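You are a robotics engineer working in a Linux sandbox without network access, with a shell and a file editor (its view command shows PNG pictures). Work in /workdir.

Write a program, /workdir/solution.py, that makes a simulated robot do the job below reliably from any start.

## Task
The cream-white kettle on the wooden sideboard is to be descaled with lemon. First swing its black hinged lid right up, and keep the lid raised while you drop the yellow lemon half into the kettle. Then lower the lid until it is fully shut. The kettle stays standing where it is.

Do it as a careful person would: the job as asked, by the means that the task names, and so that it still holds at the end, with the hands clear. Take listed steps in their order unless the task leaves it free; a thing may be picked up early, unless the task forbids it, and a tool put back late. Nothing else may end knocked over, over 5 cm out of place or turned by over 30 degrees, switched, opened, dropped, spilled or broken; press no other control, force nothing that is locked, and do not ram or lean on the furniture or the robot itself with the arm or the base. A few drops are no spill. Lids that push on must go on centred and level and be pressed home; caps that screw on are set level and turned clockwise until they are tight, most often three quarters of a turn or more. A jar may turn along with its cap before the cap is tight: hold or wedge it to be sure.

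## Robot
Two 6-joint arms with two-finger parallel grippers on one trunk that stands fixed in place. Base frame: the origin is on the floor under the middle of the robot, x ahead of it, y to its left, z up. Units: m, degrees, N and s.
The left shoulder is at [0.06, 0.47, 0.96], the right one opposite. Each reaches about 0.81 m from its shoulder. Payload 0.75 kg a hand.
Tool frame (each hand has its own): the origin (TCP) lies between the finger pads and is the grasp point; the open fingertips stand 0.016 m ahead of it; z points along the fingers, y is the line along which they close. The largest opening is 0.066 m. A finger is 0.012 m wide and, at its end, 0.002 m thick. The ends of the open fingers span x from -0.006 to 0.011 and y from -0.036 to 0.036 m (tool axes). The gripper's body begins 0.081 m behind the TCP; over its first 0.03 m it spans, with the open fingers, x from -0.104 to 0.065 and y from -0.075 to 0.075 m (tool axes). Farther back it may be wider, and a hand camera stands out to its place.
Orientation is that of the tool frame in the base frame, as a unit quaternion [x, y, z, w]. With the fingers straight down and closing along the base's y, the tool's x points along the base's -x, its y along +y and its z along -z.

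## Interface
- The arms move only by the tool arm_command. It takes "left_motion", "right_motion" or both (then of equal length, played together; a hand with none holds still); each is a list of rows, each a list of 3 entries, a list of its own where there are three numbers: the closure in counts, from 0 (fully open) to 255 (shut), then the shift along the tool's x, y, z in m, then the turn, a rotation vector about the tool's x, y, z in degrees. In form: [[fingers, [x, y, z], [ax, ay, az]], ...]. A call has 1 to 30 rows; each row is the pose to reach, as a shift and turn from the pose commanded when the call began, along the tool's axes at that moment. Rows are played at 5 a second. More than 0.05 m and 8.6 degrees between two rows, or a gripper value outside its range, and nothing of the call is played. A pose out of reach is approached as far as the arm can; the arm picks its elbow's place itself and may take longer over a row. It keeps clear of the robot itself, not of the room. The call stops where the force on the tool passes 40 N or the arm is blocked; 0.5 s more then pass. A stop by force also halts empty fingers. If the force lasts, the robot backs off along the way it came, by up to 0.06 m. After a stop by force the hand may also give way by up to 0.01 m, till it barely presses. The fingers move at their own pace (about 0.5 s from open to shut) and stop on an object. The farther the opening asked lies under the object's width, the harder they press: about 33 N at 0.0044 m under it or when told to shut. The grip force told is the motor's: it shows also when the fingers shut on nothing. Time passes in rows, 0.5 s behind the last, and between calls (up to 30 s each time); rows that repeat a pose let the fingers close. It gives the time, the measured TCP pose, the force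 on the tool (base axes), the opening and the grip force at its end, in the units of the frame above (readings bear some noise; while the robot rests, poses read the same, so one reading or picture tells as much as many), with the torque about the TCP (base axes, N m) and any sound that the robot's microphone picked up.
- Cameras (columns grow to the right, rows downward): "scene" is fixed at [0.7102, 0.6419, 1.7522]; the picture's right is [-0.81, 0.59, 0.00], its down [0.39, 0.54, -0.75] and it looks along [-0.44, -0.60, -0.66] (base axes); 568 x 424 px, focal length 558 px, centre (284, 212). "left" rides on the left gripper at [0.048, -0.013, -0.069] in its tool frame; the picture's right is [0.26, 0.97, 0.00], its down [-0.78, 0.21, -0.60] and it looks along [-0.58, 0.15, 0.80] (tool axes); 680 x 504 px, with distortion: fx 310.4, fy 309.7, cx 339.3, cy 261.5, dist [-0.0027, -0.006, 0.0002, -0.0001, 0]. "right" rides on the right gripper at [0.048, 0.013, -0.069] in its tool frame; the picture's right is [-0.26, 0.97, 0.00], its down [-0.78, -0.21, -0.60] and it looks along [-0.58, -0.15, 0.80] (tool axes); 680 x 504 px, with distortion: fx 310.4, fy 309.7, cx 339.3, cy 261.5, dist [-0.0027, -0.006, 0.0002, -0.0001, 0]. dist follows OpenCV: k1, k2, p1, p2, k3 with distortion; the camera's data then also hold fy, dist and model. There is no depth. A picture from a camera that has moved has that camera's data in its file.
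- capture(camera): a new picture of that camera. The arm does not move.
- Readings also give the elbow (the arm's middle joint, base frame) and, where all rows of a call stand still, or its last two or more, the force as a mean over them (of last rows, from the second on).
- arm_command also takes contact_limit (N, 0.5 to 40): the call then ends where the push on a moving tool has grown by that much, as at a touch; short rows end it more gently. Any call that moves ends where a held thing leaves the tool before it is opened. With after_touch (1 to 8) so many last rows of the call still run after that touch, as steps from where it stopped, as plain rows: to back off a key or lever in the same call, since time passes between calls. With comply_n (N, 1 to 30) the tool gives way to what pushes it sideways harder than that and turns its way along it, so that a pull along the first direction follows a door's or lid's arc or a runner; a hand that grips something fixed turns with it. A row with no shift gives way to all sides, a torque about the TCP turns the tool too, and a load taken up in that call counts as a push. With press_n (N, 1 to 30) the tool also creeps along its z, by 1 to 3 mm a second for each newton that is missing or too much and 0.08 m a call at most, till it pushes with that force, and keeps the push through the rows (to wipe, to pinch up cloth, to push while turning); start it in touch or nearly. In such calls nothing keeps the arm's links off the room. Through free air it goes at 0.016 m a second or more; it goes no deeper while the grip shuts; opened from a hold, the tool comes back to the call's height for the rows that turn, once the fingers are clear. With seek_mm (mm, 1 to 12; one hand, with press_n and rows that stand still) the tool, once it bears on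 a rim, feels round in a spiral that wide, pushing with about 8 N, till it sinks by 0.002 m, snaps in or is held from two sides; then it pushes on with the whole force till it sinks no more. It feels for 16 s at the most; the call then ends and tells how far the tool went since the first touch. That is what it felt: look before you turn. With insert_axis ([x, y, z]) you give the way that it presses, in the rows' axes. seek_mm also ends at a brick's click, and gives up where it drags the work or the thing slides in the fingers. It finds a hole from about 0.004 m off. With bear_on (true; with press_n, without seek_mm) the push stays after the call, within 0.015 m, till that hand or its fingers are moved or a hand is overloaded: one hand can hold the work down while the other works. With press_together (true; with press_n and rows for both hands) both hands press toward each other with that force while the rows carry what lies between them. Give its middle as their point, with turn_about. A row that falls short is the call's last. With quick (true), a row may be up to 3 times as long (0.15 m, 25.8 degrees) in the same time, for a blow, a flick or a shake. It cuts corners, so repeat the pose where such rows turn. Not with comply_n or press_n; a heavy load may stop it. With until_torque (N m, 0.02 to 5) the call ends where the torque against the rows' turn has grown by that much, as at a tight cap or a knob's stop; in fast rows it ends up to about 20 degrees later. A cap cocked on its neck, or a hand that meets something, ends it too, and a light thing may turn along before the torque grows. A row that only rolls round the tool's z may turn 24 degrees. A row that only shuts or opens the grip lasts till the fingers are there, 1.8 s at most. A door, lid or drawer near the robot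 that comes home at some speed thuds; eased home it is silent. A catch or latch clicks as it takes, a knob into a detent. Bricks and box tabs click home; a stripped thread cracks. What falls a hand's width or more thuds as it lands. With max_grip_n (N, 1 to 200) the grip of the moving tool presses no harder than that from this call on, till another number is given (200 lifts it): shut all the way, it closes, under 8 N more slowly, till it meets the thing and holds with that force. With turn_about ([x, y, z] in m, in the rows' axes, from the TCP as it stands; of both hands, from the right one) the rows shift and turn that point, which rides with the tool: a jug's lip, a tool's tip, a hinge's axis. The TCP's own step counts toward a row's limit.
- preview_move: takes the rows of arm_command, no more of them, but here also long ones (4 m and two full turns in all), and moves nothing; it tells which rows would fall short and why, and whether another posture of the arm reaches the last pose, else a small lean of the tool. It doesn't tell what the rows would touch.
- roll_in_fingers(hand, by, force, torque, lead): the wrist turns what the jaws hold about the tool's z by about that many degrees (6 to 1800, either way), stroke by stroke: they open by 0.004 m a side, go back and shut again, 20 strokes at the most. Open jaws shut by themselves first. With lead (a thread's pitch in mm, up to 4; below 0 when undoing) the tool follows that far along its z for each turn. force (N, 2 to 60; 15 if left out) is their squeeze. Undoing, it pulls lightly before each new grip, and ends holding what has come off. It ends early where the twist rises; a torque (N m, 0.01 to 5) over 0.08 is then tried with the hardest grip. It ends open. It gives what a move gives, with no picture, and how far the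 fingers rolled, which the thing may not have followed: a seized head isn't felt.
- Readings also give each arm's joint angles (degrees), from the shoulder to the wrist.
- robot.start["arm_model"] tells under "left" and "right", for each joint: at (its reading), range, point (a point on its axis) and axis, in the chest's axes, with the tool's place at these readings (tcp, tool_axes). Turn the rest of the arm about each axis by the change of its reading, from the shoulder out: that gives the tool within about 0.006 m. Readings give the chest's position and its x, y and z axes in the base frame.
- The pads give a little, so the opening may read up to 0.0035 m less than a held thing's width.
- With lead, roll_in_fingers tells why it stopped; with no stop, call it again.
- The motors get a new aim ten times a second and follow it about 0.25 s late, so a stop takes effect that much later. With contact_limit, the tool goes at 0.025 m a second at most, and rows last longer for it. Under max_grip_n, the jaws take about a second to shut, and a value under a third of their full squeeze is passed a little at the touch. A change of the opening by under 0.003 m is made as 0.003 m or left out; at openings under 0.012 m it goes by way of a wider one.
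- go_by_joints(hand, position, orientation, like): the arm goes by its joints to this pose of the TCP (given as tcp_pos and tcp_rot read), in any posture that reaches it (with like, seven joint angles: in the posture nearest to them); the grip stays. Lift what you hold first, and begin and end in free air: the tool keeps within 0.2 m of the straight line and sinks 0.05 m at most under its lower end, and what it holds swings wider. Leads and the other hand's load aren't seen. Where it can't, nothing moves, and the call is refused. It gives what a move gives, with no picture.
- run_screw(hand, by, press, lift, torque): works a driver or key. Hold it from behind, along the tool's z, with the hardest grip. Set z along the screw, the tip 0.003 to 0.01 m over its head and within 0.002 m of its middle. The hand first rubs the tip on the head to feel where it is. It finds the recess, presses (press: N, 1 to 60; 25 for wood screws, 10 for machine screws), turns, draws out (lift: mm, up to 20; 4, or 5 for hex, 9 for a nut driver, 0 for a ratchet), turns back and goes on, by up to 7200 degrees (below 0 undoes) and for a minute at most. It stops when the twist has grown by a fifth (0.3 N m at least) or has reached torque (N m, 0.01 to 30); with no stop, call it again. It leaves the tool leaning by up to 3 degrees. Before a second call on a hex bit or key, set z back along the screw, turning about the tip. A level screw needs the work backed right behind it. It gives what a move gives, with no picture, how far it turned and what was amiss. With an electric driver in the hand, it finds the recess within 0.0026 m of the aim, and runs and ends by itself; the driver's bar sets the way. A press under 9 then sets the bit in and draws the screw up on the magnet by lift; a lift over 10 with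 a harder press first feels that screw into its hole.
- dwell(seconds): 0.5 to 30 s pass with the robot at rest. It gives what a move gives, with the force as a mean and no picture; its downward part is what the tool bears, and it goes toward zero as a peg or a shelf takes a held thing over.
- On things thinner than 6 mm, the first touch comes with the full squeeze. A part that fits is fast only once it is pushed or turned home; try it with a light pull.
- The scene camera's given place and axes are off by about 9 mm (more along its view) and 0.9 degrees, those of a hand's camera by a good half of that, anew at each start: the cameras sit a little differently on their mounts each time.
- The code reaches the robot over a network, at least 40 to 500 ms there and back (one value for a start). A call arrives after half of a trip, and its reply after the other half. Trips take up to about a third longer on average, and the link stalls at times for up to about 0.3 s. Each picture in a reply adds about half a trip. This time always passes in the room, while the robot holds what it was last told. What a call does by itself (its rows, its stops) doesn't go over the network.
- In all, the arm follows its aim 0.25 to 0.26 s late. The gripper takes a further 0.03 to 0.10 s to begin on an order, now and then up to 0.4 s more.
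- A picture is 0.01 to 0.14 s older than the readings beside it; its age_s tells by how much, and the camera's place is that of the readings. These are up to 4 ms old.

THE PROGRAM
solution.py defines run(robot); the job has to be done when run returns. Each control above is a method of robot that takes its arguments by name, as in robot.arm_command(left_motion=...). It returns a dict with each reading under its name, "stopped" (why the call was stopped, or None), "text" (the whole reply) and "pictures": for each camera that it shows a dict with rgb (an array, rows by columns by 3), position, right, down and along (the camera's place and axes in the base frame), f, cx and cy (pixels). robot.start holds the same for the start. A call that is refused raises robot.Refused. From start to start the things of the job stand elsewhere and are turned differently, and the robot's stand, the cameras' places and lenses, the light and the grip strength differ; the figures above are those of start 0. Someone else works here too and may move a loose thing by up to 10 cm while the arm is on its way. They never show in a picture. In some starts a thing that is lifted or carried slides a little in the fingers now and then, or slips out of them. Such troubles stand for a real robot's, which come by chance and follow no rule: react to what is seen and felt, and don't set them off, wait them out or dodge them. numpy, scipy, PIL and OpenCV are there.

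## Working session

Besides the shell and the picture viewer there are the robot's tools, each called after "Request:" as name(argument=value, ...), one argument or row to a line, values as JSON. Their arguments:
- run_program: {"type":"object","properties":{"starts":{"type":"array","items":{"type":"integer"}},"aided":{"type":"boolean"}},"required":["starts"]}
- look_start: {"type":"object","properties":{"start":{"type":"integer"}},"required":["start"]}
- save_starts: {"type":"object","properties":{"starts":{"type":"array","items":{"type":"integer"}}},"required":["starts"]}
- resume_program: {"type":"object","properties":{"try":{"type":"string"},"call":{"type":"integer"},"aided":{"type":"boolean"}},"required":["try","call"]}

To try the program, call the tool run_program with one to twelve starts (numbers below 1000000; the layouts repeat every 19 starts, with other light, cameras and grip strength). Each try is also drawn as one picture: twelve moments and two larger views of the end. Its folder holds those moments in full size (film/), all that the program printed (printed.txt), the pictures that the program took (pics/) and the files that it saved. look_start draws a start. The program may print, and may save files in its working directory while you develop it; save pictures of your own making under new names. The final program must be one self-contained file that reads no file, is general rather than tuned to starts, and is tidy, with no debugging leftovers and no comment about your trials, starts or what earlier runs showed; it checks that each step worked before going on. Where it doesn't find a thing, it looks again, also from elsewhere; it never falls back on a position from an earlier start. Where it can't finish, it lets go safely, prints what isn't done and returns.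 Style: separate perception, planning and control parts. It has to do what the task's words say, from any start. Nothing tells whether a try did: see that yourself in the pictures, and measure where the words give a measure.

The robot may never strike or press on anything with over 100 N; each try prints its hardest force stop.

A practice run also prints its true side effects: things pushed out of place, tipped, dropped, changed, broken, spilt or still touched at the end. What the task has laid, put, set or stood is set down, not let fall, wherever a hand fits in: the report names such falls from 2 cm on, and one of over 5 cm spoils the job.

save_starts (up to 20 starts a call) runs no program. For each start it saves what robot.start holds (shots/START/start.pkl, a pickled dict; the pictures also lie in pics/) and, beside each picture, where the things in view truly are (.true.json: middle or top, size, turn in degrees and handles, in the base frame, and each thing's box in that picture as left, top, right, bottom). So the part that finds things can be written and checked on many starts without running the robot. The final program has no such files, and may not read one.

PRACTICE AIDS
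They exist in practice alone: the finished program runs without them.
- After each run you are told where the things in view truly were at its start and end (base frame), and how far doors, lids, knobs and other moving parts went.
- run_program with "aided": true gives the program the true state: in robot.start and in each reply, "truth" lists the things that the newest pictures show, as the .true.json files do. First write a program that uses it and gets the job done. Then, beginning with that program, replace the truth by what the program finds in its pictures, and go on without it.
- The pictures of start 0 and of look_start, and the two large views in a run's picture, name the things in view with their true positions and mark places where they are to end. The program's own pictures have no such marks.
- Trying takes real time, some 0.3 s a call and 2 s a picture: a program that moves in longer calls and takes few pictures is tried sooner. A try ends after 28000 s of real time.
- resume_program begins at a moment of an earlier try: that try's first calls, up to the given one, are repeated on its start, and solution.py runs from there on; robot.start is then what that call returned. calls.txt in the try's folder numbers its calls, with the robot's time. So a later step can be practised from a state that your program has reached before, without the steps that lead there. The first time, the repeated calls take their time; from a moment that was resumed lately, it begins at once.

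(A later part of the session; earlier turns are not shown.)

```bash
cd /workdir && cat src/5_task.py; ls src dev; cat build.sh dev/wrap.py
```

```text
# ----------------------------------------------------------------------------------------------
# The job
# ----------------------------------------------------------------------------------------------

# Poses on the way to the knob, each as (share of the turn, back, up).
FAR_FROM_KNOB, NEAR_KNOB, OVER_KNOB = (0.5, 0.09, 0.09), (0.25, 0.005, 0.045), (0.06, 0.0, 0.017)
KNOB_WIDTHS, LEMON_WIDTHS = (0.016, 0.028), (0.02, 0.062)
LEMON_SQUEEZE = 14
CATCH_FORCES = range(2, 31, 2)
LID_FREE = 12.0  # A hand that has got this far up the arc has the lid off its catch.
ARM_GIVE = 1.2  # Degrees of the arc that the free hand goes for each newton that it is set to push with.
MOST_SETBACKS = 5


def note(*a):
    print(*[np.round(x, 3 if np.abs(x).max() < 1 else 1).tolist() if isinstance(x, (np.ndarray, float)) else x for x in a], file=open("notes.txt", "a"))


class Job:
    def __init__(self, robot):
        self.link = Link(robot)
        self.arms = {side: Arm(self.link, side) for side in SHOULDER}
        self.lid_arm, self.lemon_arm = self.arms["right"], self.arms["left"]
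        self.kettle = self.knob_grip = self.lemon = self.lemon_grip = self.shut_gap = None
        self.kettle_searches = 0
        self.lid_at = 0.0
        self.kettle_located = self.lid_in_hand = self.lid_up = False
        self.mouth_seen = self.over_mouth = self.lemon_in = False
        self.lid_shut = True

    # Finding things

    def views(self):
        """The scene camera's picture, then those of the free hands from several places."""
        arms = [arm for arm in (self.lemon_arm, self.lid_arm) if arm.closure == OPEN]
        for arm in arms:
            arm.go_home()
        picture = Picture(self.link.capture("scene"))
        yield picture, picture.pose
        for waist, arm in product((50.0, 25.0, 70.0), arms):
            arm.follow([lookout(waist)], BRISK)
            yield arm.look()

    def locate_kettle(self):
        """Find the kettle. Every third search passes over the scene camera, in case it misleads."""
        self.kettle_searches += 1
        for view in islice(self.views(), int(self.kettle_searches % 3 == 0), None):
            kettle, support = find_kettle(*view)
            note("kettle", kettle[:2, 3], bearing(kettle[:, 0]), support)
            if support > 0.6:
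                break
        else:
            raise Setback("the kettle was not found")
        if self.kettle is None or np.max(np.divide(gap(kettle, self.kettle), (0.015, 8.0))) > 1:
            self.kettle = kettle
            for arm in self.arms.values():
                arm.model = ArmModel(arm.side)
        self.kettle_located = True

    def lemons_seen(self, picture, camera):
        """Pinch points of what looks like the lemon on the sideboard, the likeliest first."""
        eye, body = camera[:3, 3], placed(self.kettle, kettle_balls())
        fits = [fit_lemon(picture, camera, place) for place in lemon_places(picture, camera)[:4]
                if clearance(balls(np.linspace(eye, place, 100), 0.0), body) > -0.005]
        note("lemons", *[np.r_[point, 0.99 * support] for point, support in fits])
        return [point for point, support in sorted(fits, key=lambda fit: -fit[1]) if support > 0.45]

    def locate_lemon(self):
        """Find the lemon. One that left the hand over the mouth and does not lie outside is in the kettle."""
        for picture, camera in islice(self.views(), 2 if self.over_mouth else None):
            for point in self.lemons_seen(picture, camera):
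                self.lemon = on_level(camera[:3, 3], point - camera[:3, 3], TOP_HEIGHT)
                if self.over_mouth:
                    self.over_mouth = False
                    raise Setback("the lemon fell beside the kettle")
                return
        if not self.over_mouth:
            raise Setback("the lemon was not found")
        self.lemon_in = True

    def sight_kettle(self, arm, shape, doubt, least=0.45, landmark=KNOB):
        """Correct the arm's model by a look at the kettle. Gives the picture and its camera in the kettle's frame."""
        picture, camera = arm.look()
        fit = fit_kettle(picture, inverse(self.kettle) @ camera, shape, doubt)
        seen = self.kettle @ fit.camera @ inverse(arm.mount)
        note("sight", arm.side, round(fit.support, 2), fit.count, (seen - arm.tool)[:3, 3] * 1000, gap(seen, arm.tool)[1])
        if fit.support < least or fit.count < 25:
            raise Setback(f"the {arm.side} camera does not show the kettle as expected")
        arm.model.add_sighting(arm.joints, seen, carry(self.kettle, landmark))
        return picture, fit.camera

    def sight_lemon(self):
        """Correct the lemon's place by a look from above. Gives how far off it was."""
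        for point in self.lemons_seen(*self.lemon_arm.look()):
            off, self.lemon = np.linalg.norm(point - self.lemon), point
            return off
        raise Setback("the lemon is not where it was seen")

    # The lid

    def holds_knob(self):
        return self.lid_arm.holds(*KNOB_WIDTHS)

    def check_knob(self):
        if not self.holds_knob():
            raise Setback("the knob is not in the fingers")

    def toward_knob(self, stage):
        return knob_approach(self.lid_arm.side, self.kettle, self.knob_grip, *stage)

    def on_arc(self, angle):
        return self.kettle @ lid_swing(angle) @ self.knob_grip

    def held_lid_angle(self):
        lever = carry(inverse(self.kettle) @ self.lid_arm.tool @ inverse(self.knob_grip), KNOB) - HINGE
        rest = KNOB - HINGE
        return np.degrees(np.arctan2(lever[2], -lever[0]) - np.arctan2(rest[2], -rest[0]))

    def plan_knob_grip(self, top, any_wrist=False):
        wrist_ways = (False, True) if any_wrist else (self.lid_arm.flipped,)
        self.knob_grip, flipped = plan_knob_grip(self.lid_arm.model, self.kettle, top, wrist_ways)
        if self.knob_grip is None:
            raise Setback("the lid is out of reach")
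        return flipped

    def face_knob(self):
        """Bring the hand toward the knob, and anew if its camera shows the kettle turned otherwise than thought."""
        arm = self.lid_arm
        for _ in range(3):
            arm.bend_wrist(self.plan_knob_grip(LID_OPEN, any_wrist=True), 50.0)
            arm.swing(self.toward_knob(FAR_FROM_KNOB))
            picture, camera = arm.look()
            fit = fit_kettle(picture, inverse(self.kettle) @ camera, shut_outline, 0.04, range(0, 360, 10))
            twist = turn_of(camera @ inverse(self.kettle @ fit.camera))[2]
            note("twist", twist, fit.support, fit.count)
            if abs(twist) < 7 or fit.support < 0.6:
                return
            self.kettle = self.kettle @ pose(turn(twist * Z))

    def take_knob(self):
        arm = self.lid_arm
        self.face_knob()
        arm.learn_play()
        arm.model.sightings.clear()
        view = self.sight_kettle(arm, shut_outline, 0.04, least=0.55)
        if self.lid_shut:
            self.shut_gap = lid_gap(*view)
        self.plan_knob_grip(LID_FREE + 15)
        note("grip", bearing(self.knob_grip[:, 2]), np.degrees(np.arcsin(-self.knob_grip[2, 2])), arm.flipped, arm.play, self.shut_gap)
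        arm.way_out = [self.toward_knob(FAR_FROM_KNOB), self.toward_knob(NEAR_KNOB)]
        arm.line(self.toward_knob(NEAR_KNOB))
        self.sight_kettle(arm, shut_outline, 0.01)
        self.close_on_knob(shut_outline, 0.0)

    def close_on_knob(self, shape, angle):
        arm = self.lid_arm
        arm.line(self.toward_knob(OVER_KNOB), GENTLE)
        self.sight_kettle(arm, shape, 0.01)
        arm.way_out = [self.toward_knob(FAR_FROM_KNOB), self.toward_knob(NEAR_KNOB)]
        if arm.ease_to(self.on_arc(angle), self.toward_knob(OVER_KNOB), 0.0013) > 0.004:
            raise Setback("the fingers do not get down to the knob")
        self.lid_at = angle
        arm.grip(SHUT)
        note("knob", arm.width, (arm.tool - self.on_arc(angle))[:3, 3] * 1000)
        self.check_knob()

    def follow_arc(self, goal):
        arm = self.lid_arm
        angles = np.linspace(self.lid_at, goal, int(abs(goal - self.lid_at) / 2.4) + 2)[1:]
        try:
            arm.follow([arm.model.joints(self.on_arc(angle), arm.flipped) for angle in angles], GENTLE, free=False)
        except Setback:
            self.lid_at = self.held_lid_angle()
            raise
        self.lid_at = goal
        off = inverse(self.on_arc(self.held_lid_angle())) @ arm.tool
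        note("lid", goal, round(self.held_lid_angle(), 1), arm.width, (off[:3, 3] * 1000).round(1), turn_of(off).round(1), round(np.linalg.norm(self.link.readings[f"{arm.side}_force"])))

    def swing_lid(self, goal):
        for angle in np.linspace(self.lid_at, goal, int(abs(goal - self.lid_at) / 21) + 2)[1:]:
            self.follow_arc(angle)
            self.check_knob()
            if abs(self.held_lid_angle() - angle) > 12:
                self.lid_in_hand = False
                raise Setback("the lid does not follow the hand")

    def work_catch(self, way, done):
        """Pull (way 1) or press (way -1) the lid ever harder, and turn it that way. Tells if done() came."""
        arm, (toward_hinge, hinge_axis) = self.lid_arm, self.kettle[:3, :2].T
        for force in CATCH_FORCES:
            gone = max(0.0, way * (self.held_lid_angle() - self.lid_at))
            load = max(2.0, force - gone / ARM_GIVE)
            arm.aim = arm.model.joints(self.on_arc(self.lid_at + way * gone), arm.flipped)
            with suppress(Setback):  # The joints' friction alone can stop a call.
                arm.push(load * unit(way * Z + 0.2 * toward_hinge), way * min(0.2 * load, 1.2) * hinge_axis)
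            off = inverse(self.on_arc(self.held_lid_angle())) @ arm.tool
            note("catch", way * force, round(self.held_lid_angle(), 1), arm.width, (off[:3, 3] * 1000).round(), turn_of(off).round(), np.array(self.link.readings[f"{arm.side}_force"]).round(), ((self.lemon_arm.tool - self.rest)[:3, 3] * 1000).round() if way > 0 else "")
            self.check_knob()
            came = done()
            if came:
                break
        arm.relax()
        self.lid_at = self.held_lid_angle()
        note("relaxed", self.lid_at)
        return came

    def hold_kettle_down(self):
        """Lay the free hand's fingers on the spout: the catch may hold more than the kettle weighs."""
        arm = self.lemon_arm
        self.sight_from_afar(plan_hold_down(arm.model, self.kettle, self.obstacles()), covered_outline)
        rest = plan_hold_down(arm.model, self.kettle, self.obstacles())
        near, over = stood_off(rest, 0.04, 0.04), shifted(rest, 0.015 * Z)
        arm.way_out = [stood_off(rest, 0.1, 0.07)]
        arm.line(near)
        self.sight_kettle(arm, covered_outline, 0.01)
        arm.grip(SHUT)
        arm.way_out.append(near)
        if arm.ease_to(over, near, 0.004) > 0.008:
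            raise Setback("the fingers do not get over the spout")
        arm.way_out.append(over)
        arm.line(shifted(rest, -0.012 * Z), GENTLE, free=False)
        note("spout", (arm.tool - rest)[:3, 3] * 1000)
        self.rest = arm.tool
        if arm.tool[2, 3] < rest[2, 3] - 0.008:
            raise Setback("the fingers missed the spout")

    def highest_lid_angle(self):
        angles = np.arange(LID_OPEN, LID_OPEN - 8, -0.5)
        return next((a for a in angles if self.lid_arm.model.spare_reach(self.on_arc(a)) > 0.002), angles[-1])

    def rehearse_swing(self):
        """Go through the lid's arc with the open hand and look at the kettle, for the arm reads falsely as it bends."""
        def over_arc(angle):
            return shifted(self.on_arc(angle), 0.006 * Z)

        arm = self.lid_arm
        arm.model.sightings.clear()
        arm.line(self.toward_knob(OVER_KNOB), GENTLE)
        self.sight_kettle(arm, ajar_outline, 0.015)
        arm.line(self.toward_knob(NEAR_KNOB))
        self.plan_knob_grip(LID_OPEN)
        for angles in ((30, 40), (50, 60, 70, self.highest_lid_angle() - 3)):
            arm.swing(*map(over_arc, angles), pace=STEADY)
            with suppress(Setback):
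                self.sight_kettle(arm, ajar_outline, 0.015, landmark=carry(lid_swing(angles[-1]), KNOB))
        self.plan_knob_grip(LID_OPEN)
        note("grip", bearing(self.knob_grip[:, 2]), np.degrees(np.arcsin(-self.knob_grip[2, 2])), arm.model.offsets, self.highest_lid_angle())
        arm.swing(*map(over_arc, (70, 60, 50, 40, 30)), self.toward_knob(NEAR_KNOB), pace=STEADY)

    def free_catch(self):
        """Pull the lid off its catch and rest it there. The pull twists the knob in the pads, so it is gripped anew."""
        def lid_has_risen():
            kettle_lift = max(0.0, self.lemon_arm.tool[2, 3] - spout_height)
            return self.held_lid_angle() - np.degrees(kettle_lift / np.linalg.norm(KNOB - HINGE)) > LID_FREE

        self.take_knob()
        self.hold_kettle_down()
        self.lid_shut = self.mouth_seen = False
        spout_height = self.lemon_arm.tool[2, 3]
        freed = self.work_catch(1, lid_has_risen)
        self.link.sounds.clear()
        self.follow_arc(LID_AJAR + 2.5)
        self.lid_arm.release()
        if not freed:
            raise Setback("the lid does not come off its catch")
        self.lemon_arm.back_out()
        self.lemon_arm.release()
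        self.rehearse_swing()
        self.close_on_knob(ajar_outline, LID_AJAR)
        if self.link.heard("click"):
            raise Setback("the lid has latched again")
        self.lid_in_hand = True

    def raise_lid(self):
        self.swing_lid(self.highest_lid_angle())
        if self.held_lid_angle() < LID_OPEN - 10:
            self.lid_in_hand = False
            raise Setback("the lid does not go right up")
        self.lid_up = True

    def leave_knob(self):
        """Open the fingers and rise. A raised lid is first brought down with them."""
        arm = self.lid_arm
        self.lid_in_hand = self.lid_up = False
        if not self.holds_knob():
            arm.release()
        if self.lid_at > 12:
            self.follow_arc(LID_AJAR + 2 if self.holds_knob() else 12.0)
        arm.release()
        self.lid_at = 0.0
        arm.back_out()

    def shut_lid(self):
        """Lower the lid and press it till its catch clicks."""
        self.lid_up = False
        if self.lid_in_hand:
            self.check_knob()
            self.swing_lid(LID_AJAR)
        else:
            self.take_knob()
        clicked = self.work_catch(-1, lambda: self.link.heard("click"))
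        self.leave_knob()
        ajar = lid_gap(*self.sight_kettle(self.lid_arm, shut_outline, 0.01)) - self.shut_gap
        note("ajar", ajar, self.link.sounds)
        if ajar > (0.8 if clicked else 0.5) * LID_AJAR:
            self.link.sounds.clear()
            raise Setback("the lid is not fully shut")
        self.lid_shut = True

    # The lemon

    def holds_lemon(self):
        return self.lemon_arm.holds(*LEMON_WIDTHS)

    def check_lemon(self):
        if not self.holds_lemon():
            raise Setback("the lemon is not in the fingers")

    def obstacles(self):
        """What the hand that brings the lemon keeps away from."""
        other = placed(self.lid_arm.tool, hand_balls(self.lid_arm.width)) + [0, 0, 0, 0.02]
        return np.vstack([placed(self.kettle, np.vstack([kettle_balls(), lid_balls(self.lid_at)])), other])

    def travel(self, tool, pace=BRISK):
        arm = self.lemon_arm
        arm.follow(plan_route(arm.model, arm.joints, arm.model.joints(tool, False), self.obstacles()), pace)

    def plan_lemon_grip(self):
        self.lemon_grip = plan_lemon_grip(self.lemon_arm.model, self.lemon, self.kettle, self.obstacles())

    def plan_drop(self):
        return plan_drop(self.lemon_arm.model, self.kettle, self.obstacles(), self.lemon_grip)

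    def sight_from_afar(self, goal, shape):
        """Bring the free hand toward a pose at the kettle, as far as it is safe before it has seen the kettle."""
        arm = self.lemon_arm
        arm.model.sightings.clear()
        for back, up in ((0.1, 0.07), (0.14, 0.1), (0.05, 0.11)):
            self.travel(stood_off(goal, back, up))
            try:
                self.sight_kettle(arm, shape, 0.04, least=0.5)
            except Setback:
                continue
            arm.learn_play()
            return
        self.lid_in_hand = False
        raise Setback("the kettle is not where it was expected")

    def sight_mouth(self):
        self.plan_lemon_grip()
        self.sight_from_afar(self.plan_drop(), body_outline)
        self.mouth_seen = True

    def take_lemon(self):
        arm = self.lemon_arm
        for _ in range(3):
            self.plan_lemon_grip()
            self.travel(shifted(self.lemon_grip, LEMON_HOVER * Z))
            if self.sight_lemon() < 0.035:
                break
        self.plan_lemon_grip()
        axes = self.lemon_grip[:3, :3]
        arm.way_out = [shifted(self.lemon_grip, LEMON_HOVER * Z)]
        for height in (0.07, 0.035):
            above = shifted(pinching(self.lemon, axes), height * Z)
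            arm.line(above)
            if self.sight_lemon() > 0.015:
                raise Setback("the lemon has moved")
        self.lemon_grip = pinching(self.lemon, axes)
        if arm.ease_to(self.lemon_grip, above, 0.0035) > 0.01:
            raise Setback("the fingers do not get down to the sideboard")
        arm.grip(SHUT, max_grip_n=LEMON_SQUEEZE)
        note("lemon width", arm.width)
        self.check_lemon()
        arm.line(shifted(self.lemon_grip, 0.02 * Z), GENTLE)
        self.check_lemon()
        arm.back_out()
        self.check_lemon()

    def drop_lemon(self):
        arm = self.lemon_arm
        drop = self.plan_drop()
        self.travel(drop_approach(drop), STEADY)
        self.check_lemon()
        self.check_knob()
        arm.way_out = [stood_off(drop, 0.1, 0.05)]
        try:
            if arm.ease_to(drop, drop_approach(drop), 0.006) > 0.012:
                raise Setback("the hand does not get to the mouth")
            self.check_lemon()
            self.check_knob()
            note("lemon width", arm.width)
            arm.grip(OPEN)
        finally:
            from_axis = carry(inverse(self.kettle) @ arm.tool, LEMON_IN_HAND)[:2]
            self.over_mouth = not self.holds_lemon() and np.linalg.norm(from_axis) < RIM_RADIUS
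        note("dropped", self.link.sounds)
        self.withdraw_lemon_arm()

    def withdraw_lemon_arm(self):
        arm = self.lemon_arm
        if not self.holds_lemon() and arm.width > 0.004:
            arm.release()
        arm.back_out()
        if not self.holds_lemon():
            self.lemon = None
            arm.release()
            arm.follow([arm.parked()], BRISK)

    def put_lemon_back(self):
        arm = self.lemon_arm
        if self.holds_lemon():
            arm.way_out = [shifted(self.lemon_grip, LEMON_HOVER * Z)]
            self.travel(arm.way_out[0], STEADY)
            arm.line(shifted(self.lemon_grip, 0.02 * Z))
            arm.line(shifted(self.lemon_grip, 0.002 * Z), GENTLE)
            arm.grip(OPEN)
            self.withdraw_lemon_arm()

    # The order of things

    def share_out_work(self):
        """The hand on the lemon's side of the kettle brings the lemon, the other one works the lid."""
        sides = ("right", "left") if self.lemon[1] > self.kettle[1, 3] - 0.05 else ("left", "right")
        self.lid_arm, self.lemon_arm = (self.arms[side] for side in sides)

    def open_lid(self):
        if self.knob_grip is None:
            self.share_out_work()
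        if not self.lid_in_hand:
            self.free_catch()
        self.raise_lid()

    def withdraw_lid_arm(self):
        self.leave_knob()
        self.lid_arm.follow([self.lid_arm.parked()], BRISK)

    def recover(self):
        """Draw back whichever hand is not holding the lid as it should; what is not held is sought anew."""
        self.withdraw_lemon_arm()
        if not (self.holds_knob() and self.lid_in_hand):
            self.withdraw_lid_arm()
            self.kettle_located = False

    def next_step(self):
        if self.holds_lemon() and not self.lid_up:
            return self.put_lemon_back
        if not self.kettle_located:
            return self.locate_kettle
        if self.lemon_in:
            return None if self.lid_shut else self.shut_lid
        if self.lemon is None:
            return self.locate_lemon
        if not self.lid_up:
            return self.open_lid
        if not self.mouth_seen:
            return self.sight_mouth
        return self.drop_lemon if self.holds_lemon() else self.take_lemon

    def work(self):
        setbacks, step = 0, self.next_step()
        while step and setbacks < MOST_SETBACKS:
            try:
                step()
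                step = self.next_step()
            except Setback as setback:
                print(f"Setback: {setback}.")
                note("SETBACK", str(setback)[:70])
                setbacks, step = setbacks + 1, self.recover

    def finish(self):
        """Leave everything at rest with the hands clear, and tell what is not done."""
        steps = [self.withdraw_lid_arm]
        if not (self.lemon_in and self.lid_shut):
            lid_steps = [self.shut_lid] if self.lid_in_hand else []
            steps = [self.withdraw_lemon_arm, self.put_lemon_back] + lid_steps + steps
        for step in steps:
            try:
                step()
            except Setback as setback:
                print(f"Setback: {setback}.")
        if not self.lemon_in:
            print("Not done: the lemon is not in the kettle.")
        if not self.lid_shut:
            print("Not done: the lid is not fully shut.")


def run(robot):
    job = Job(robot)
    try:
        job.work()
    finally:
        job.finish()
dev:
K.json
ct.py
ctl0.py
e1.py
e2.py
ffit.py
ffit2.py
jc.py
kfit.py
kfit0.py
kin.py
kmod.py
kp.py
lg.py
load.py
mkreplay.py
mont.py
sm.py
t1.py
t2.py
t3.py
t4.py
t5.py
tc.py
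tc2.py
tc3.py
tc4.py
tc5.py
tc6.py
th.py
th2.py
tk.py
tl.py
tl2.py
tp.py
tplan.py
tv.py
ty.py
ty2.py
vis0.py
wrap.py
zoom.py

src:
1_geometry.py
2_perception.py
3_planning.py
4_control.py
5_task.py
cd /workdir; cat src/[0-9]_*.py > solution.py; [ "$1" = dev ] && cat dev/wrap.py >> solution.py; python3 -m py_compile solution.py && wc -l solution.py


import pickle as _pickle
_run = run


class _Log:
    def __init__(self, robot):
        self._robot, self.log = robot, [("start", {}, robot.start)]
        self.start, self.Refused = robot.start, robot.Refused

    def __getattr__(self, name):
        def call(**kw):
            reply = getattr(self._robot, name)(**kw)
            self.log.append((name, kw, reply))
            return reply
        return call


def run(robot):
    log = _Log(robot)
    try:
        _run(log)
    finally:
        _pickle.dump(log.log, open("log.pkl", "wb"))


_n = [0]


def _draw(pic, cam, outline, text):
    im = (255 * pic.rgb[:, :, ::-1] ** 0.6).astype(np.uint8).copy()
    for u in pic.project(cam, outline.points):
        ok = sample(pic.free, u[None])[0] > 0.5
        cv2.circle(im, tuple((np.clip(u, -99, 2000) * 8).astype(int)), 9, (0, 255, 0) if ok else (255, 0, 0), -1, cv2.LINE_AA, 3)
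    cv2.putText(im, "%d %s" % (_n[0], text), (5, 22), 0, 0.8, (0, 255, 255), 2)
    cv2.imwrite("fit%02d.jpg" % _n[0], im)
    _n[0] += 1


_fk, _fl = fit_kettle, fit_lemon


def fit_kettle(picture, camera, shape, *a):
    f = _fk(picture, camera, shape, *a)
    _draw(picture, f.camera, shape(f.camera[:3, 3]), "%.2f %d" % (f.support, f.count))
    return f


def fit_lemon(picture, camera, place):
    r = _fl(picture, camera, place)
    _draw(picture, shifted(camera, -r[0]), lemon_outline(camera[:3, 3] - r[0]), "%.2f" % r[1])
    return r
```

```bash
cd /workdir && cat dev/ty2.py dev/sm.py dev/mkreplay.py dev/load.py; ls runs; cat runs/024_start219/notes.txt; cat runs/024_start228/notes.txt
```

```text
from load import *
from multiprocessing import Pool
cv2.setNumThreads(1)
def one(f):
    log=pickle.load(open(f,'rb'));s=int(f.split('start')[1].split('/')[0]);K,_,_=truth(s%19)
    i=[i for i,(n,k,r) in enumerate(log) if n=='capture' and k['camera']=='right'][0]
    d=log[i][2]['pictures']['right'];T=read_pose(log[i-1][2],'right');st=log[0][2]
    mount=find_mount([st['pictures']['right'],d],inverse(read_pose(st,'right'))@Picture(st['pictures']['right']).pose)
    pic=Picture(d);pic.hide_fingers(mount,0.066)
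    cam=shifted(inverse(K)@T@mount,[0.015,-0.015,0]);t=time.time()
    ref=fit_kettle(pic,cam,shut_outline,0.04)
    F=[fit_kettle(pic,turned_about(Z,yaw*Z)@cam,shut_outline,0.04) for yaw in np.arange(5,360,10)]
    F=sorted(F,key=lambda f:-merit(f))
    return '%d ref %.2f m%.0f (%.0fs): '%(s,ref.support,merit(ref),time.time()-t)+'  '.join('m%.0f/%.2f/%.0f'%(merit(g),g.support,gap(g.camera,ref.camera)[1]) for g in F[:6])
if __name__=='__main__':
    with Pool(2) as p: print('\n'.join(p.map(one,sorted(glob.glob('/workdir/runs/01[567]_*/log.pkl')))))
import sys,glob,re
for d in sorted(glob.glob(f'/workdir/runs/{sys.argv[1]}_*')):
    try: L=open(d+'/notes.txt').read().split('\n')
    except FileNotFoundError: continue
    g=lambda p:[l for l in L if l.startswith(p)]
    c=[l.split() for l in g('catch')]
    up=[f'{x[1]}:{x[2]}' for x in c if float(x[1])>0 and float(x[2])>4];dn=[x[1] for x in c if float(x[1])<0]
    sup=[(l.split()[2],l.split()[3]) for l in g('sight')]
    print(d.split('/')[-1],'kettle',[l.split()[-1] for l in g('kettle')],'twist',[l.split()[1] for l in g('twist')],'grip',[' '.join(l.split()[1:3]) for l in g('grip')][-2:],'up',' '.join(up),'dn',dn[-1:],'minw',min([x[3] for x in c],default=0),'| sight min',min(sup,default=0),min([int(x[1]) for x in sup],default=0),'| spout',[l.split()[-1] for l in g('spout')],'ease',len(g('ease')),'| top',[l.split()[1:3] for l in g('lid') if float(l.split()[1])>70],'lem',[l.split()[-1] for l in g('lemon width')],g('dropped'),g('ajar'))
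    for l in g('SETB'): print('    ',l)
import sys,pickle,glob
run,a,b=sys.argv[1],int(sys.argv[2]),int(sys.argv[3])
log=pickle.load(open(f'/workdir/runs/{run}/log.pkl','rb'))
calls=[kw['right_motion'] for n,kw,r in log[a:b+1] if n=='arm_command' and 'right_motion' in kw]
s=open('/workdir/src/1_geometry.py').read()+f'''
CALLS={calls!r}
def run(robot):
    k=0
    for rows in CALLS:
        prev=np.eye(4)
        for j,(g,p,r) in enumerate(rows[:-1]):
            T=pose(turn(r),p);d=inverse(prev)@T;prev=T;k+=1
            r=robot.arm_command(right_motion=[[g,d[:3,3].tolist(),turn_of(d).tolist()]])
            if k>12 and k%3: continue
            t=robot.capture(camera='scene')['truth'];t=t['things'] if isinstance(t,dict) else t
            t={{x['name']:x for x in t}};l=t.get('kettle lid',{{}})
            if k==1: print(l)
            print(k,r['right_tcp_pos'],r['right_force'][2],r['right_grip_width'],r.get('heard'),[v for n,v in l.items() if n in('pivot','axis','at','angle','turned_to','now')],t.get('kettle',{{}}).get('centre'))
'''
open('/workdir/solution.py','w').write(s)
import glob,pickle,json,time,sys
sys.path.insert(0,'/workdir/dev')
exec(''.join(open(f).read() for f in sorted(glob.glob('/workdir/src/[0-9]_*.py'))))
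from mont import mont
np.set_printoptions(precision=3,suppress=True,linewidth=200)
def start(s): return pickle.load(open(f'/workdir/shots/{s}/start.pkl','rb'))
def truth(s):
    t=json.load(open(f'/workdir/shots/{s}/pics/000_scene.true.json'))['things']
    l=[x for x in t if x['name']=='kettle lid'][0];ax=unit(np.array(l['axis']));Rk=np.array([np.cross(ax,Z),ax,Z]).T
    m=[x for x in t if x['name']=='lemon half']
    return pose(Rk,np.array(l['pivot'])-Rk@HINGE),(np.array(m[0]['centre'])-0.015*Z if m else None),t
def read_pose(d,h): return pose(Rotation.from_quat(d[h+'_tcp_rot']).as_matrix(),d[h+'_tcp_pos'])
def overlay(pic,cam,outline,g=0.6):
    im=(255*pic.rgb[:,:,::-1]**g).astype(np.uint8).copy()
    for u in pic.project(cam,outline.points): cv2.circle(im,tuple((np.clip(u,-99,2000)*8).astype(int)),9,(0,255,0),-1,cv2.LINE_AA,3)
    return im
002_start0
003_start0
004_start0
005_start0
006_start0
007_start0
008_start0
009_start1
009_start17
009_start3
009_start7
010_start17
011_start0
012_start1
012_start17
013_start1
015_start1
016_start19
016_start22
016_start26
016_start36
017_start11
017_start19
017_start2
017_start4
017_start5
017_start6
017_start8
017_start9
018_start11
018_start19
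018_start2
018_start5
018_start6
019_start5
019_start6
023_start200
023_start204
023_start205
023_start206
023_start208
023_start216
023_start221
023_start222
024_start219
024_start228
024_start229
024_start237
024_start249
024_start254
kettle [0.445, 0.066] -1.4 0.88
lemons [0.457, 0.269, 0.91, 0.858]
twist 1.6 0.794 143
sight right 0.82 147 [13.9, 7.1, -8.3] 2.8
grip 90.0 12.0 True [0.0, 1.0, 0.3, 0.4, 0.0, 0.0] -1.0
sight right 0.86 64 [1.9, -2.0, 2.5] 0.643
sight right 0.74 45 [-1.3, 1.5, -0.6] 0.89
ease [-0.3, 1.6, 1.8] 0.179
ease [0.245, -0.643, 0.251] 0.44
knob 0.022 [-0.6, -0.4, -1.4]
sight left 0.81 56 [7.8, 2.1, -2.8] 3.2
sight left 0.82 37 [-2.9, -7.2, -1.9] 4.9
ease [0.4, 1.8, 0.9] 0.203
spout [1.8, 1.1, -4.8]
catch 2 -0.6 0.022 [0.0, -1.0, -1.0] [0.0, -0.0, 1.0] [1.0, 4.0, -10.0] [-0.0, 0.0, -0.0]
catch 4 -0.4 0.022 [0.0, -1.0, -0.0] [0.0, -0.0, 3.0] [1.0, 5.0, -9.0] [-0.0, 0.0, -0.0]
catch 6 0.6 0.022 [0.0, -1.0, -1.0] [0.0, 0.0, 5.0] [-6.0, -2.0, -14.0] [0.0, 0.0, -0.0]
catch 8 3.9 0.022 [0.0, -1.0, -1.0] [-1.0, 1.0, 4.0] [-3.0, 1.0, -12.0] [1.0, 0.0, -0.0]
catch 10 10.6 0.022 [-0.0, -1.0, -3.0] [-2.0, 1.0, 1.0] [-11.0, -7.0, -14.0] [0.0, 0.0, -0.0]
catch 12 20.5 0.022 [-0.0, -4.0, -7.0] [-3.0, 1.0, -7.0] [-18.0, -14.0, -13.0] [-1.0, -1.0, 0.0]
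relaxed 20.2
lid 5.4 9.2 0.022 [-0.8, 0.9, -2.6] [-0.9, 0.6, -4.6] 21
sight right 0.85 53 [-1.0, 3.8, -0.3] 4.1
sight right 0.54 31 [-1.6, 3.1, -1.3] 0.475
sight right 0.61 30 [19.9, -9.8, 6.9] 1.6
grip 102.0 12.0 [-1.8, -2.2, 5.8, 1.7, -4.6, -4.6] 82.0
sight right 0.71 42 [-5.1, -0.2, 7.6] 3.5
ease [0.097, 0.048, 0.428] 0.16
knob 0.02 [1.4, -0.1, 1.3]
lid 22.7 23.9 0.02 [0.0, -1.0, -1.1] [-0.4, 0.1, -2.5] 20
lid 42.4 44.7 0.02 [0.2, -1.9, -1.5] [-1.1, 0.2, -3.4] 17
lid 62.2 65.2 0.02 [0.8, -5.3, -3.1] [-0.6, 0.1, -4.2] 24
lid 82.0 84.8 0.02 [1.4, -7.9, -4.0] [-0.3, 0.4, -4.2] 27
sight left 0.66 99 [-10.4, 0.9, 9.7] 4.2
lemons [0.434, 0.273, 0.904, 0.99]
lemons [0.435, 0.272, 0.904, 0.924]
lemons [0.434, 0.271, 0.906, 0.726]
ease [-1.3, 0.1, 0.4] 0.186
lemon width 0.053
ease [3.4, -1.5, -5.9] 0.82
ease [-0.5, 1.9, -0.4] 0.211
lemon width 0.052
dropped ['thud']
lemons
lemons
lid 62.2 66.3 0.02 [0.5, -4.4, -3.5] [-0.7, 0.0, -4.5] 37
lid 42.4 45.6 0.02 [-0.2, -1.2, -2.3] [-1.0, -0.1, -3.2] 27
lid 22.7 24.4 0.02 [-0.9, 1.1, -2.3] [-0.7, -0.3, -1.5] 25
lid 2.9 3.7 0.02 [-0.9, 1.5, -1.7] [-0.5, -0.1, 0.0] 31
catch -2 3.1 0.02 [-1.0, 2.0, -1.0] [-0.0, 0.0, -0.0] [2.0, 1.0, 8.0] 
catch -4 3.3 0.02 [-1.0, 2.0, -1.0] [-0.0, 0.0, -2.0] [-6.0, -5.0, 6.0] 
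catch -6 1.2 0.02 [-1.0, 2.0, -1.0] [-0.0, 0.0, -3.0] [-6.0, -5.0, 7.0] 
relaxed 1.5
sight right 0.89 125 [2.0, 1.8, 2.1] 1.4
ajar -0.5 ['thud', 'click']
kettle [0.489, -0.003] 0.373 0.77
lemons [0.451, 0.137, 0.831, 0.956] [0.352, -0.659, 0.918, 0.0]
twist 1.6 0.794 170
sight right 0.8 172 [28.6, 2.5, -0.1] 3.1
grip 90.0 12.0 True [0.15, 0.95, 0.55, 0.1, 0.3, 0.15] -0.25
sight right 0.86 70 [-2.0, 0.5, 1.3] 0.704
sight right 0.82 47 [0.0, 0.5, 1.0] 0.521
ease [-0.471, 0.895, 0.397] 0.398
knob 0.022 [-0.5, 0.8, -1.5]
sight left 0.87 60 [-1.5, -12.0, 1.0] 4.6
sight left 0.72 36 [1.8, 4.2, -0.1] 0.691
ease [0.1, -1.1, -0.6] 0.414
spout [2.9, 2.8, -0.3]
catch 2 -1.6 0.022 [0.0, 0.0, 1.0] [1.0, 0.0, 3.0] [8.0, 5.0, -5.0] [-0.0, 0.0, -1.0]
catch 4 -0.9 0.022 [0.0, -0.0, 1.0] [1.0, 0.0, 5.0] [5.0, 6.0, -7.0] [-0.0, 0.0, -1.0]
catch 6 -0.3 0.022 [0.0, -0.0, 1.0] [1.0, 0.0, 6.0] [4.0, 6.0, -9.0] [-0.0, -0.0, -0.0]
catch 8 -0.6 0.022 [0.0, -0.0, 1.0] [1.0, -0.0, 7.0] [-4.0, 2.0, -14.0] [-0.0, 0.0, 1.0]
catch 10 -0.4 0.022 [0.0, -0.0, 1.0] [1.0, -0.0, 7.0] [-15.0, -6.0, -20.0] [-0.0, 0.0, -0.0]
catch 12 -0.5 0.022 [0.0, 0.0, 1.0] [1.0, -0.0, 7.0] [-4.0, -1.0, -17.0] [-0.0, 0.0, -0.0]
catch 14 -0.7 0.022 [0.0, -0.0, 2.0] [1.0, -0.0, 8.0] [-8.0, -4.0, -19.0] [-0.0, 0.0, -0.0]
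catch 16 3.5 0.023 [0.0, -0.0, 1.0] [-1.0, 0.0, 4.0] [-0.0, 3.0, -13.0] [-1.0, -0.0, -0.0]
catch 18 15.4 0.022 [-0.0, -2.0, -2.0] [-3.0, 2.0, -5.0] [-2.0, 3.0, -12.0] [-1.0, -1.0, -0.0]
relaxed 14.9
lid 5.4 6.9 0.022 [-0.5, 1.0, -0.9] [-0.4, -0.0, -1.5] 19
sight right 0.8 44 [-1.2, 2.7, 0.5] 3.0
sight right 0.45 25 [-7.8, 3.2, -2.2] 2.4
sight right 0.56 31 [12.0, -15.9, -17.2] 3.5
grip 102.0 6.0 [-1.6, 4.1, -2.2, 3.1, -2.1, -7.3] 82.0
sight right 0.76 45 [-7.2, 5.4, 9.8] 2.2
ease [-1.0, 0.2, 0.6] 0.316
knob 0.022 [-0.229, -0.42, 0.161]
lid 22.7 22.4 0.022 [-0.7, 1.3, -1.9] [-0.1, -0.1, 0.8] 21
lid 42.4 42.8 0.022 [-1.5, 2.4, -4.2] [-0.4, -0.1, -0.1] 29
lid 62.2 65.0 0.022 [-2.4, 6.0, -3.2] [-1.1, -0.0, -2.0] 34
lid 82.0 88.6 0.022 [-3.1, 8.6, -3.7] [-1.3, -0.7, -6.1] 22
sight left 0.68 105 [1.1, 4.1, 2.7] 2.5
lemons [0.433, 0.166, 0.899, 0.99]
lemons [0.398, 0.118, 0.905, 0.883]
SETBACK the lemon has moved
lemons [0.406, 0.113, 0.879, 0.856] [0.353, -0.638, 0.92, 0.0]
lemons [0.396, 0.121, 0.904, 0.908]
lemons [0.398, 0.119, 0.905, 0.842]
lemons [0.398, 0.119, 0.905, 0.858]
ease [0.706, 0.543, 0.443] 0.179
lemon width 0.053
ease [-0.1, 0.2, -1.8] 0.523
lemon width 0.053
dropped ['thud']
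lemons [0.355, -0.665, 0.898, 0.0]
lemons [0.766, 0.555, 0.931, 0.0] [0.712, 0.558, 0.902, 0.0]
lid 62.2 65.3 0.022 [-2.9, 7.5, -3.5] [-0.8, 0.1, -2.9] 36
lid 42.4 42.3 0.021 [-2.1, 5.1, -2.5] [-0.4, 0.4, 0.4] 15
lid 22.7 20.4 0.021 [-1.4, 3.9, -0.4] [-0.2, 0.5, 2.8] 28
lid 2.9 6.1 0.021 [-0.5, 1.3, -0.2] [-1.3, 0.2, -2.2] 29
catch -2 5.7 0.021 [-0.0, 1.0, 1.0] [-1.0, 0.0, -4.0] [9.0, 9.0, 12.0] 
catch -4 5.2 0.02 [-0.0, 1.0, 1.0] [-1.0, 0.0, -5.0] [-5.0, 2.0, 7.0] 
catch -6 5.2 0.02 [-0.0, 1.0, 0.0] [-1.0, 0.0, -7.0] [1.0, 3.0, 12.0] 
catch -8 5.2 0.02 [-0.0, 1.0, 0.0] [-1.0, 0.0, -7.0] [-3.0, 3.0, 13.0] 
catch -10 5.0 0.02 [-0.0, 1.0, 1.0] [-1.0, 0.0, -7.0] [7.0, 6.0, 18.0] 
catch -12 4.0 0.02 [-0.0, 1.0, 1.0] [-1.0, 0.0, -7.0] [8.0, 9.0, 20.0] 
catch -14 3.6 0.02 [-0.0, 1.0, 1.0] [-1.0, 1.0, -7.0] [11.0, 9.0, 21.0] 
relaxed 4.2
sight right 0.86 148 [-11.5, -6.2, -7.0] 4.0
ajar -0.25 ['thud', 'click']
```

```bash
cd /workdir && python3 - <<'E'
import glob
for d in sorted(glob.glob('runs/01[5-9]_*')+glob.glob('runs/02*_*')):
    try: L=open(d+'/notes.txt').read().split('\n')
    except: continue
    idx=[i for i,l in enumerate(L) if l.startswith('grip') and l.count('[')==1 and 'True' not in l and 'False' not in l]
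    for i in idx:
        print(d[5:].ljust(13),' | '.join(l[12:] for l in L[i-3:i]+[L[i+1]] if l.startswith('sight')))
        print(' '*20,[l for l in L[i:] if l.startswith('lid') and float(l.split()[1])>70][:1])
E
```

```text
016_start19   0.62 47 [0.045, -0.114, -0.438] 0.541 | 0.6 35 [-2.1, 2.6, 0.2] 1.1 | 0.71 35 [-1.9, 0.6, 4.5] 2.5 | 0.73 55 [1.5, -0.9, -1.6] 2.2
                     ['lid 82.0 81.4 0.023 [-0.2, 1.3, 0.8] [0.4, -0.2, 0.6] 13']
016_start22   0.7 60 [0.2, -0.0, 1.4] 1.2 | 0.75 48 [-3.1, 3.6, 0.1] 2.4 | 0.71 35 [2.4, 3.5, 4.5] 3.4 | 0.69 56 [-1.4, -2.3, -2.1] 2.2
                     ['lid 82.0 82.7 0.023 [0.7, -0.6, 1.5] [-0.3, -0.2, -1.2] 7']
016_start26   0.75 49 [-0.36, 0.209, -0.15] 0.374 | 0.6 35 [-3.1, 2.7, -1.3] 0.604 | 0.71 35 [-3.7, -4.1, 5.8] 3.2 | 0.83 55 [3.6, -1.3, -2.1] 1.5
                     ['lid 82.0 81.3 0.023 [-0.2, 0.4, -0.4] [0.2, -0.2, 0.5] 31']
016_start36   0.66 47 [-0.006, 0.061, 0.528] 1.0 | 0.66 39 [1.1, 1.6, 2.3] 1.8 | 0.71 34 [1.0, 2.3, 5.6] 2.5 | 0.74 54 [-1.9, -1.9, -3.2] 1.9
                     ['lid 82.0 81.6 0.023 [0.7, -1.1, 1.3] [-0.1, 0.5, 0.6] 6']
017_start11   0.8 57 [0.7, -1.2, 3.1] 1.4 | 0.66 41 [-0.4, 3.0, -0.3] 2.2 | 0.74 45 [-1.6, 4.4, 1.5] 1.1 | 0.75 52 [1.3, -3.9, 0.0] 1.2
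                     ['lid 82.0 80.4 0.022 [-0.4, 0.1, -1.4] [0.5, -0.2, 1.9] 19']
017_start19   0.64 44 [-0.1, -1.3, 0.4] 0.748 | 0.61 36 [-2.5, 3.0, -0.8] 1.1 | 0.62 31 [-2.6, -0.4, 5.0] 2.7 | 0.71 57 [1.7, -0.7, -1.9] 2.0
                     ['lid 82.0 81.0 0.023 [-0.1, 1.4, 1.7] [1.1, 0.2, 0.8] 27']
017_start2    0.78 57 [0.9, -0.1, 4.8] 1.5 | 0.7 50 [-0.7, 1.5, -0.3] 1.1 | 0.62 39 [0.378, 0.433, 0.968] 1.3 | 0.79 60 [-0.6, -1.9, 0.3] 2.4
                     ['lid 82.0 81.2 0.021 [-0.2, 0.5, -0.1] [0.1, -0.3, 1.1] 20']
017_start4    0.79 61 [0.4, 0.3, 1.7] 0.962 | 0.69 54 [-4.4, 3.7, 1.5] 1.7 | 0.46 41 [-2.0, -3.3, 1.5] 1.1 | 0.77 63 [2.3, 0.4, -0.3] 1.4
                     ['lid 82.0 81.0 0.023 [-0.5, 1.8, -0.1] [-0.1, -0.8, 0.9] 28']
017_start5    0.67 40 [-1.2, -0.7, 3.7] 2.0 | 0.67 41 [-3.1, -2.4, 5.6] 2.9 | 0.69 35 [6.3, 6.0, 2.2] 1.7 | 0.76 56 [0.5, -0.6, -2.4] 0.336
                     ['lid 82.0 81.1 0.022 [-0.1, -1.3, -1.6] [0.4, -0.3, 1.4] 13']
017_start6    0.77 49 [0.1, -2.4, 2.4] 3.1 | 0.68 43 [1.1, 1.5, -0.1] 1.2 | 0.65 34 [8.9, 1.1, 5.4] 4.2 | 0.72 55 [-0.6, -1.4, 2.1] 0.695
                     ['lid 82.0 82.3 0.023 [0.9, -0.8, 2.2] [0.2, -0.0, 0.4] 20']
017_start8    0.68 39 [-0.4, 1.1, 0.9] 2.2 | 0.56 35 [0.0, -2.7, 2.2] 1.4 | 0.61 37 [-6.4, -1.7, -2.6] 2.8 | 0.79 53 [4.4, 1.3, -3.3] 2.1
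                     ['lid 82.0 83.2 0.022 [-0.3, 0.2, -0.9] [-0.4, 0.1, -0.9] 21']
017_start9    0.78 46 [-0.676, 0.516, 0.768] 0.837 | 0.64 38 [-1.4, 2.2, -0.8] 0.307 | 0.54 28 [-0.4, 0.3, 3.5] 2.1 | 0.77 53 [2.0, -1.6, -1.5] 1.2
                     ['lid 82.0 82.9 0.022 [-0.1, 0.9, 0.5] [0.2, -0.3, -0.8] 6']
018_start11   0.75 50 [-2.0, -0.6, 1.4] 1.2 | 0.72 47 [1.5, 2.8, -3.8] 2.1 | 0.64 39 [-1.8, 4.0, -0.5] 3.0 | 0.8 63 [1.3, -3.7, 0.3] 2.3
                     ['lid 82.0 80.5 0.022 [-0.7, 1.1, -1.7] [0.2, -0.1, 1.1] 17']
018_start19   0.64 39 [-0.295, 0.264, -0.202] 0.474 | 0.58 36 [0.4, -1.5, 2.2] 2.3 | 0.67 32 [-5.3, 2.5, 4.4] 2.6 | 0.67 52 [1.0, -0.2, -3.6] 1.7
                     ['lid 82.0 83.9 0.023 [0.2, -0.8, -0.2] [0.5, 0.2, -2.4] 8']
018_start2    0.74 57 [-0.668, 0.739, 0.056] 1.0 | 0.69 48 [-0.5, 1.9, -0.5] 1.4 | 0.62 39 [-0.3, 1.3, 1.5] 1.9 | 0.79 61 [0.9, -1.4, 0.0] 0.622
                     ['lid 82.0 78.6 0.022 [-0.5, 0.8, -1.3] [0.5, -0.4, 2.6] 15']
018_start5    0.74 56 [0.3, -1.1, 3.5] 1.7 | 0.78 47 [3.3, -0.7, 1.8] 2.9 | 0.69 36 [0.8, 2.1, 0.9] 2.7 | 0.72 56 [-1.7, -0.1, -1.1] 1.7
                     ['lid 82.0 82.4 0.022 [0.4, -1.1, 0.2] [-0.3, -0.1, 0.3] 18']
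019_start5    0.74 56 [-3.5, 1.1, 2.3] 0.689 | 0.67 43 [-1.2, 1.7, -1.8] 3.3 | 0.67 36 [0.5, 1.8, 1.4] 0.998 | 0.71 57 [0.551, -0.939, -0.489] 0.688
                     ['lid 82.0 81.8 0.022 [0.5, -0.8, 1.1] [0.2, 0.1, 0.2] 18']
019_start6    0.64 52 [-1.2, -1.0, 1.9] 0.993 | 0.63 39 [-0.9, 2.2, -0.4] 2.0 | 0.64 34 [8.9, 2.7, 3.8] 4.9 | 0.72 48 [-0.4, -2.4, 1.9] 1.8
                     ['lid 82.0 83.7 0.022 [1.5, -2.0, 3.4] [-0.5, 0.1, -1.5] 19']
023_start200  0.73 51 [1.9, 0.6, 2.7] 5.6 | 0.59 36 [-0.166, -0.729, -0.078] 0.68 | 0.68 34 [-4.8, -1.1, 4.1] 2.3 | 0.88 66 [1.6, -0.7, -2.1] 2.0
                     ['lid 82.0 82.5 0.023 [-0.1, 0.7, 0.3] [-0.1, -0.1, -1.0] 36']
023_start204  0.81 57 [-0.036, 0.268, 0.896] 0.565 | 0.46 31 [-3.2, -1.9, 0.1] 1.2 | 0.57 35 [-1.4, 2.0, 2.7] 3.7 | 0.8 59 [2.7, 1.1, -1.5] 1.9
                     ['lid 82.0 81.2 0.022 [0.5, -1.3, 0.3] [0.0, 0.1, 0.7] 27']
023_start205  0.88 67 [0.054, 0.625, -0.836] 0.798 | 0.53 36 [-1.8, -0.9, -0.9] 0.772 | 0.53 32 [0.4, -1.6, 3.5] 1.8 | 0.85 62 [1.3, 0.1, 0.7] 0.961
                     ['lid 82.0 80.3 0.022 [1.0, -2.1, 1.6] [0.3, -0.2, 1.1] 25']
023_start206  0.85 61 [-0.9, 2.7, 1.4] 1.8 | 0.68 48 [-2.3, 3.8, -0.1] 1.3 | 0.59 40 [1.4, -5.0, 2.3] 2.4 | 0.84 69 [-1.2, 0.1, -1.2] 1.7
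                     ['lid 82.0 81.5 0.023 [-0.5, 1.9, -1.7] [-0.4, -0.4, 0.5] 31']
023_start208  0.8 44 [0.831, -0.59, 0.406] 2.3 | 0.76 47 [2.3, 0.9, -0.8] 2.1 | 0.73 40 [3.2, 3.0, -0.2] 1.8 | 0.76 47 [-2.4, -2.4, 1.4] 1.8
                     ['lid 82.0 83.6 0.022 [0.6, -1.5, 0.8] [-0.3, 0.3, -1.4] 20']
023_start216  0.8 47 [-0.9, 3.4, -1.4] 2.1 | 0.56 35 [-0.474, -0.516, 0.62] 0.119 | 0.65 33 [-4.1, -1.0, 3.9] 2.2 | 0.85 68 [3.1, -1.3, -2.4] 2.7
                     ['lid 82.0 82.0 0.023 [-0.1, 0.0, -0.6] [0.3, -0.2, 0.7] 32']
023_start221  0.67 60 [-1.1, -0.3, -0.1] 1.8 | 0.67 44 [-3.3, -4.1, 4.0] 0.717 | 0.65 33 [4.8, 7.0, 1.8] 4.1 | 0.71 56 [-0.7, 0.4, -4.2] 1.0
                     ['lid 82.0 82.3 0.022 [0.9, -2.3, 0.7] [-0.1, 0.2, -0.4] 6']
023_start222  0.79 44 [1.0, -0.6, -1.5] 2.4 | 0.78 46 [-1.3, 1.8, -0.8] 2.3 | 0.72 34 [-0.9, 5.6, 3.0] 3.2 | 0.75 54 [-0.4, -3.5, 1.2] 3.0
                     ['lid 82.0 81.4 0.022 [0.1, -1.7, -1.4] [0.1, -0.2, 0.3] 20']
024_start219  0.85 53 [-1.0, 3.8, -0.3] 4.1 | 0.54 31 [-1.6, 3.1, -1.3] 0.475 | 0.61 30 [19.9, -9.8, 6.9] 1.6 | 0.71 42 [-5.1, -0.2, 7.6] 3.5
                     ['lid 82.0 84.8 0.02 [1.4, -7.9, -4.0] [-0.3, 0.4, -4.2] 27']
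024_start228  0.8 44 [-1.2, 2.7, 0.5] 3.0 | 0.45 25 [-7.8, 3.2, -2.2] 2.4 | 0.56 31 [12.0, -15.9, -17.2] 3.5 | 0.76 45 [-7.2, 5.4, 9.8] 2.2
                     ['lid 82.0 88.6 0.022 [-3.1, 8.6, -3.7] [-1.3, -0.7, -6.1] 22']
024_start229  0.88 49 [2.1, 2.4, -0.3] 3.0 | 0.65 68 [1.8, -5.4, -6.0] 2.4 | 0.5 52 [-4.0, -3.0, -5.8] 1.2 | 0.81 57 [-1.3, -0.3, 0.6] 0.966
                     ['lid 82.0 83.1 0.022 [-0.6, 2.0, -0.1] [-0.0, 0.3, -0.4] 5']
024_start237  0.81 48 [-0.2, 2.8, -0.7] 2.7 | 0.48 29 [-0.8, 3.0, 2.9] 0.865 | 0.53 28 [-4.2, -4.2, 0.6] 3.5 | 0.79 54 [2.8, 0.0, -2.9] 2.5
                     ['lid 82.0 84.9 0.023 [-0.0, -1.0, -2.3] [-0.0, -0.2, -2.9] 15']
024_start249  0.77 46 [-1.8, 0.9, 0.6] 3.0 | 0.77 48 [-3.6, 1.4, -0.5] 2.4 | 0.77 43 [5.3, 2.5, 4.3] 2.4 | 0.76 42 [2.7, -0.9, -1.8] 2.4
                     ['lid 82.0 82.7 0.023 [0.4, -0.9, 0.5] [-0.1, 0.6, -0.6] 18']
024_start254  0.84 57 [-1.1, 3.9, -0.3] 4.0 | 0.67 38 [-2.7, 3.2, -2.1] 0.608 | 0.65 33 [-5.6, -12.2, 6.6] 8.2 | 0.84 49 [2.9, 1.0, -3.8] 4.4
                     ['lid 82.0 82.7 0.023 [0.1, -1.9, -3.2] [0.3, -0.3, -1.5] 23']
```

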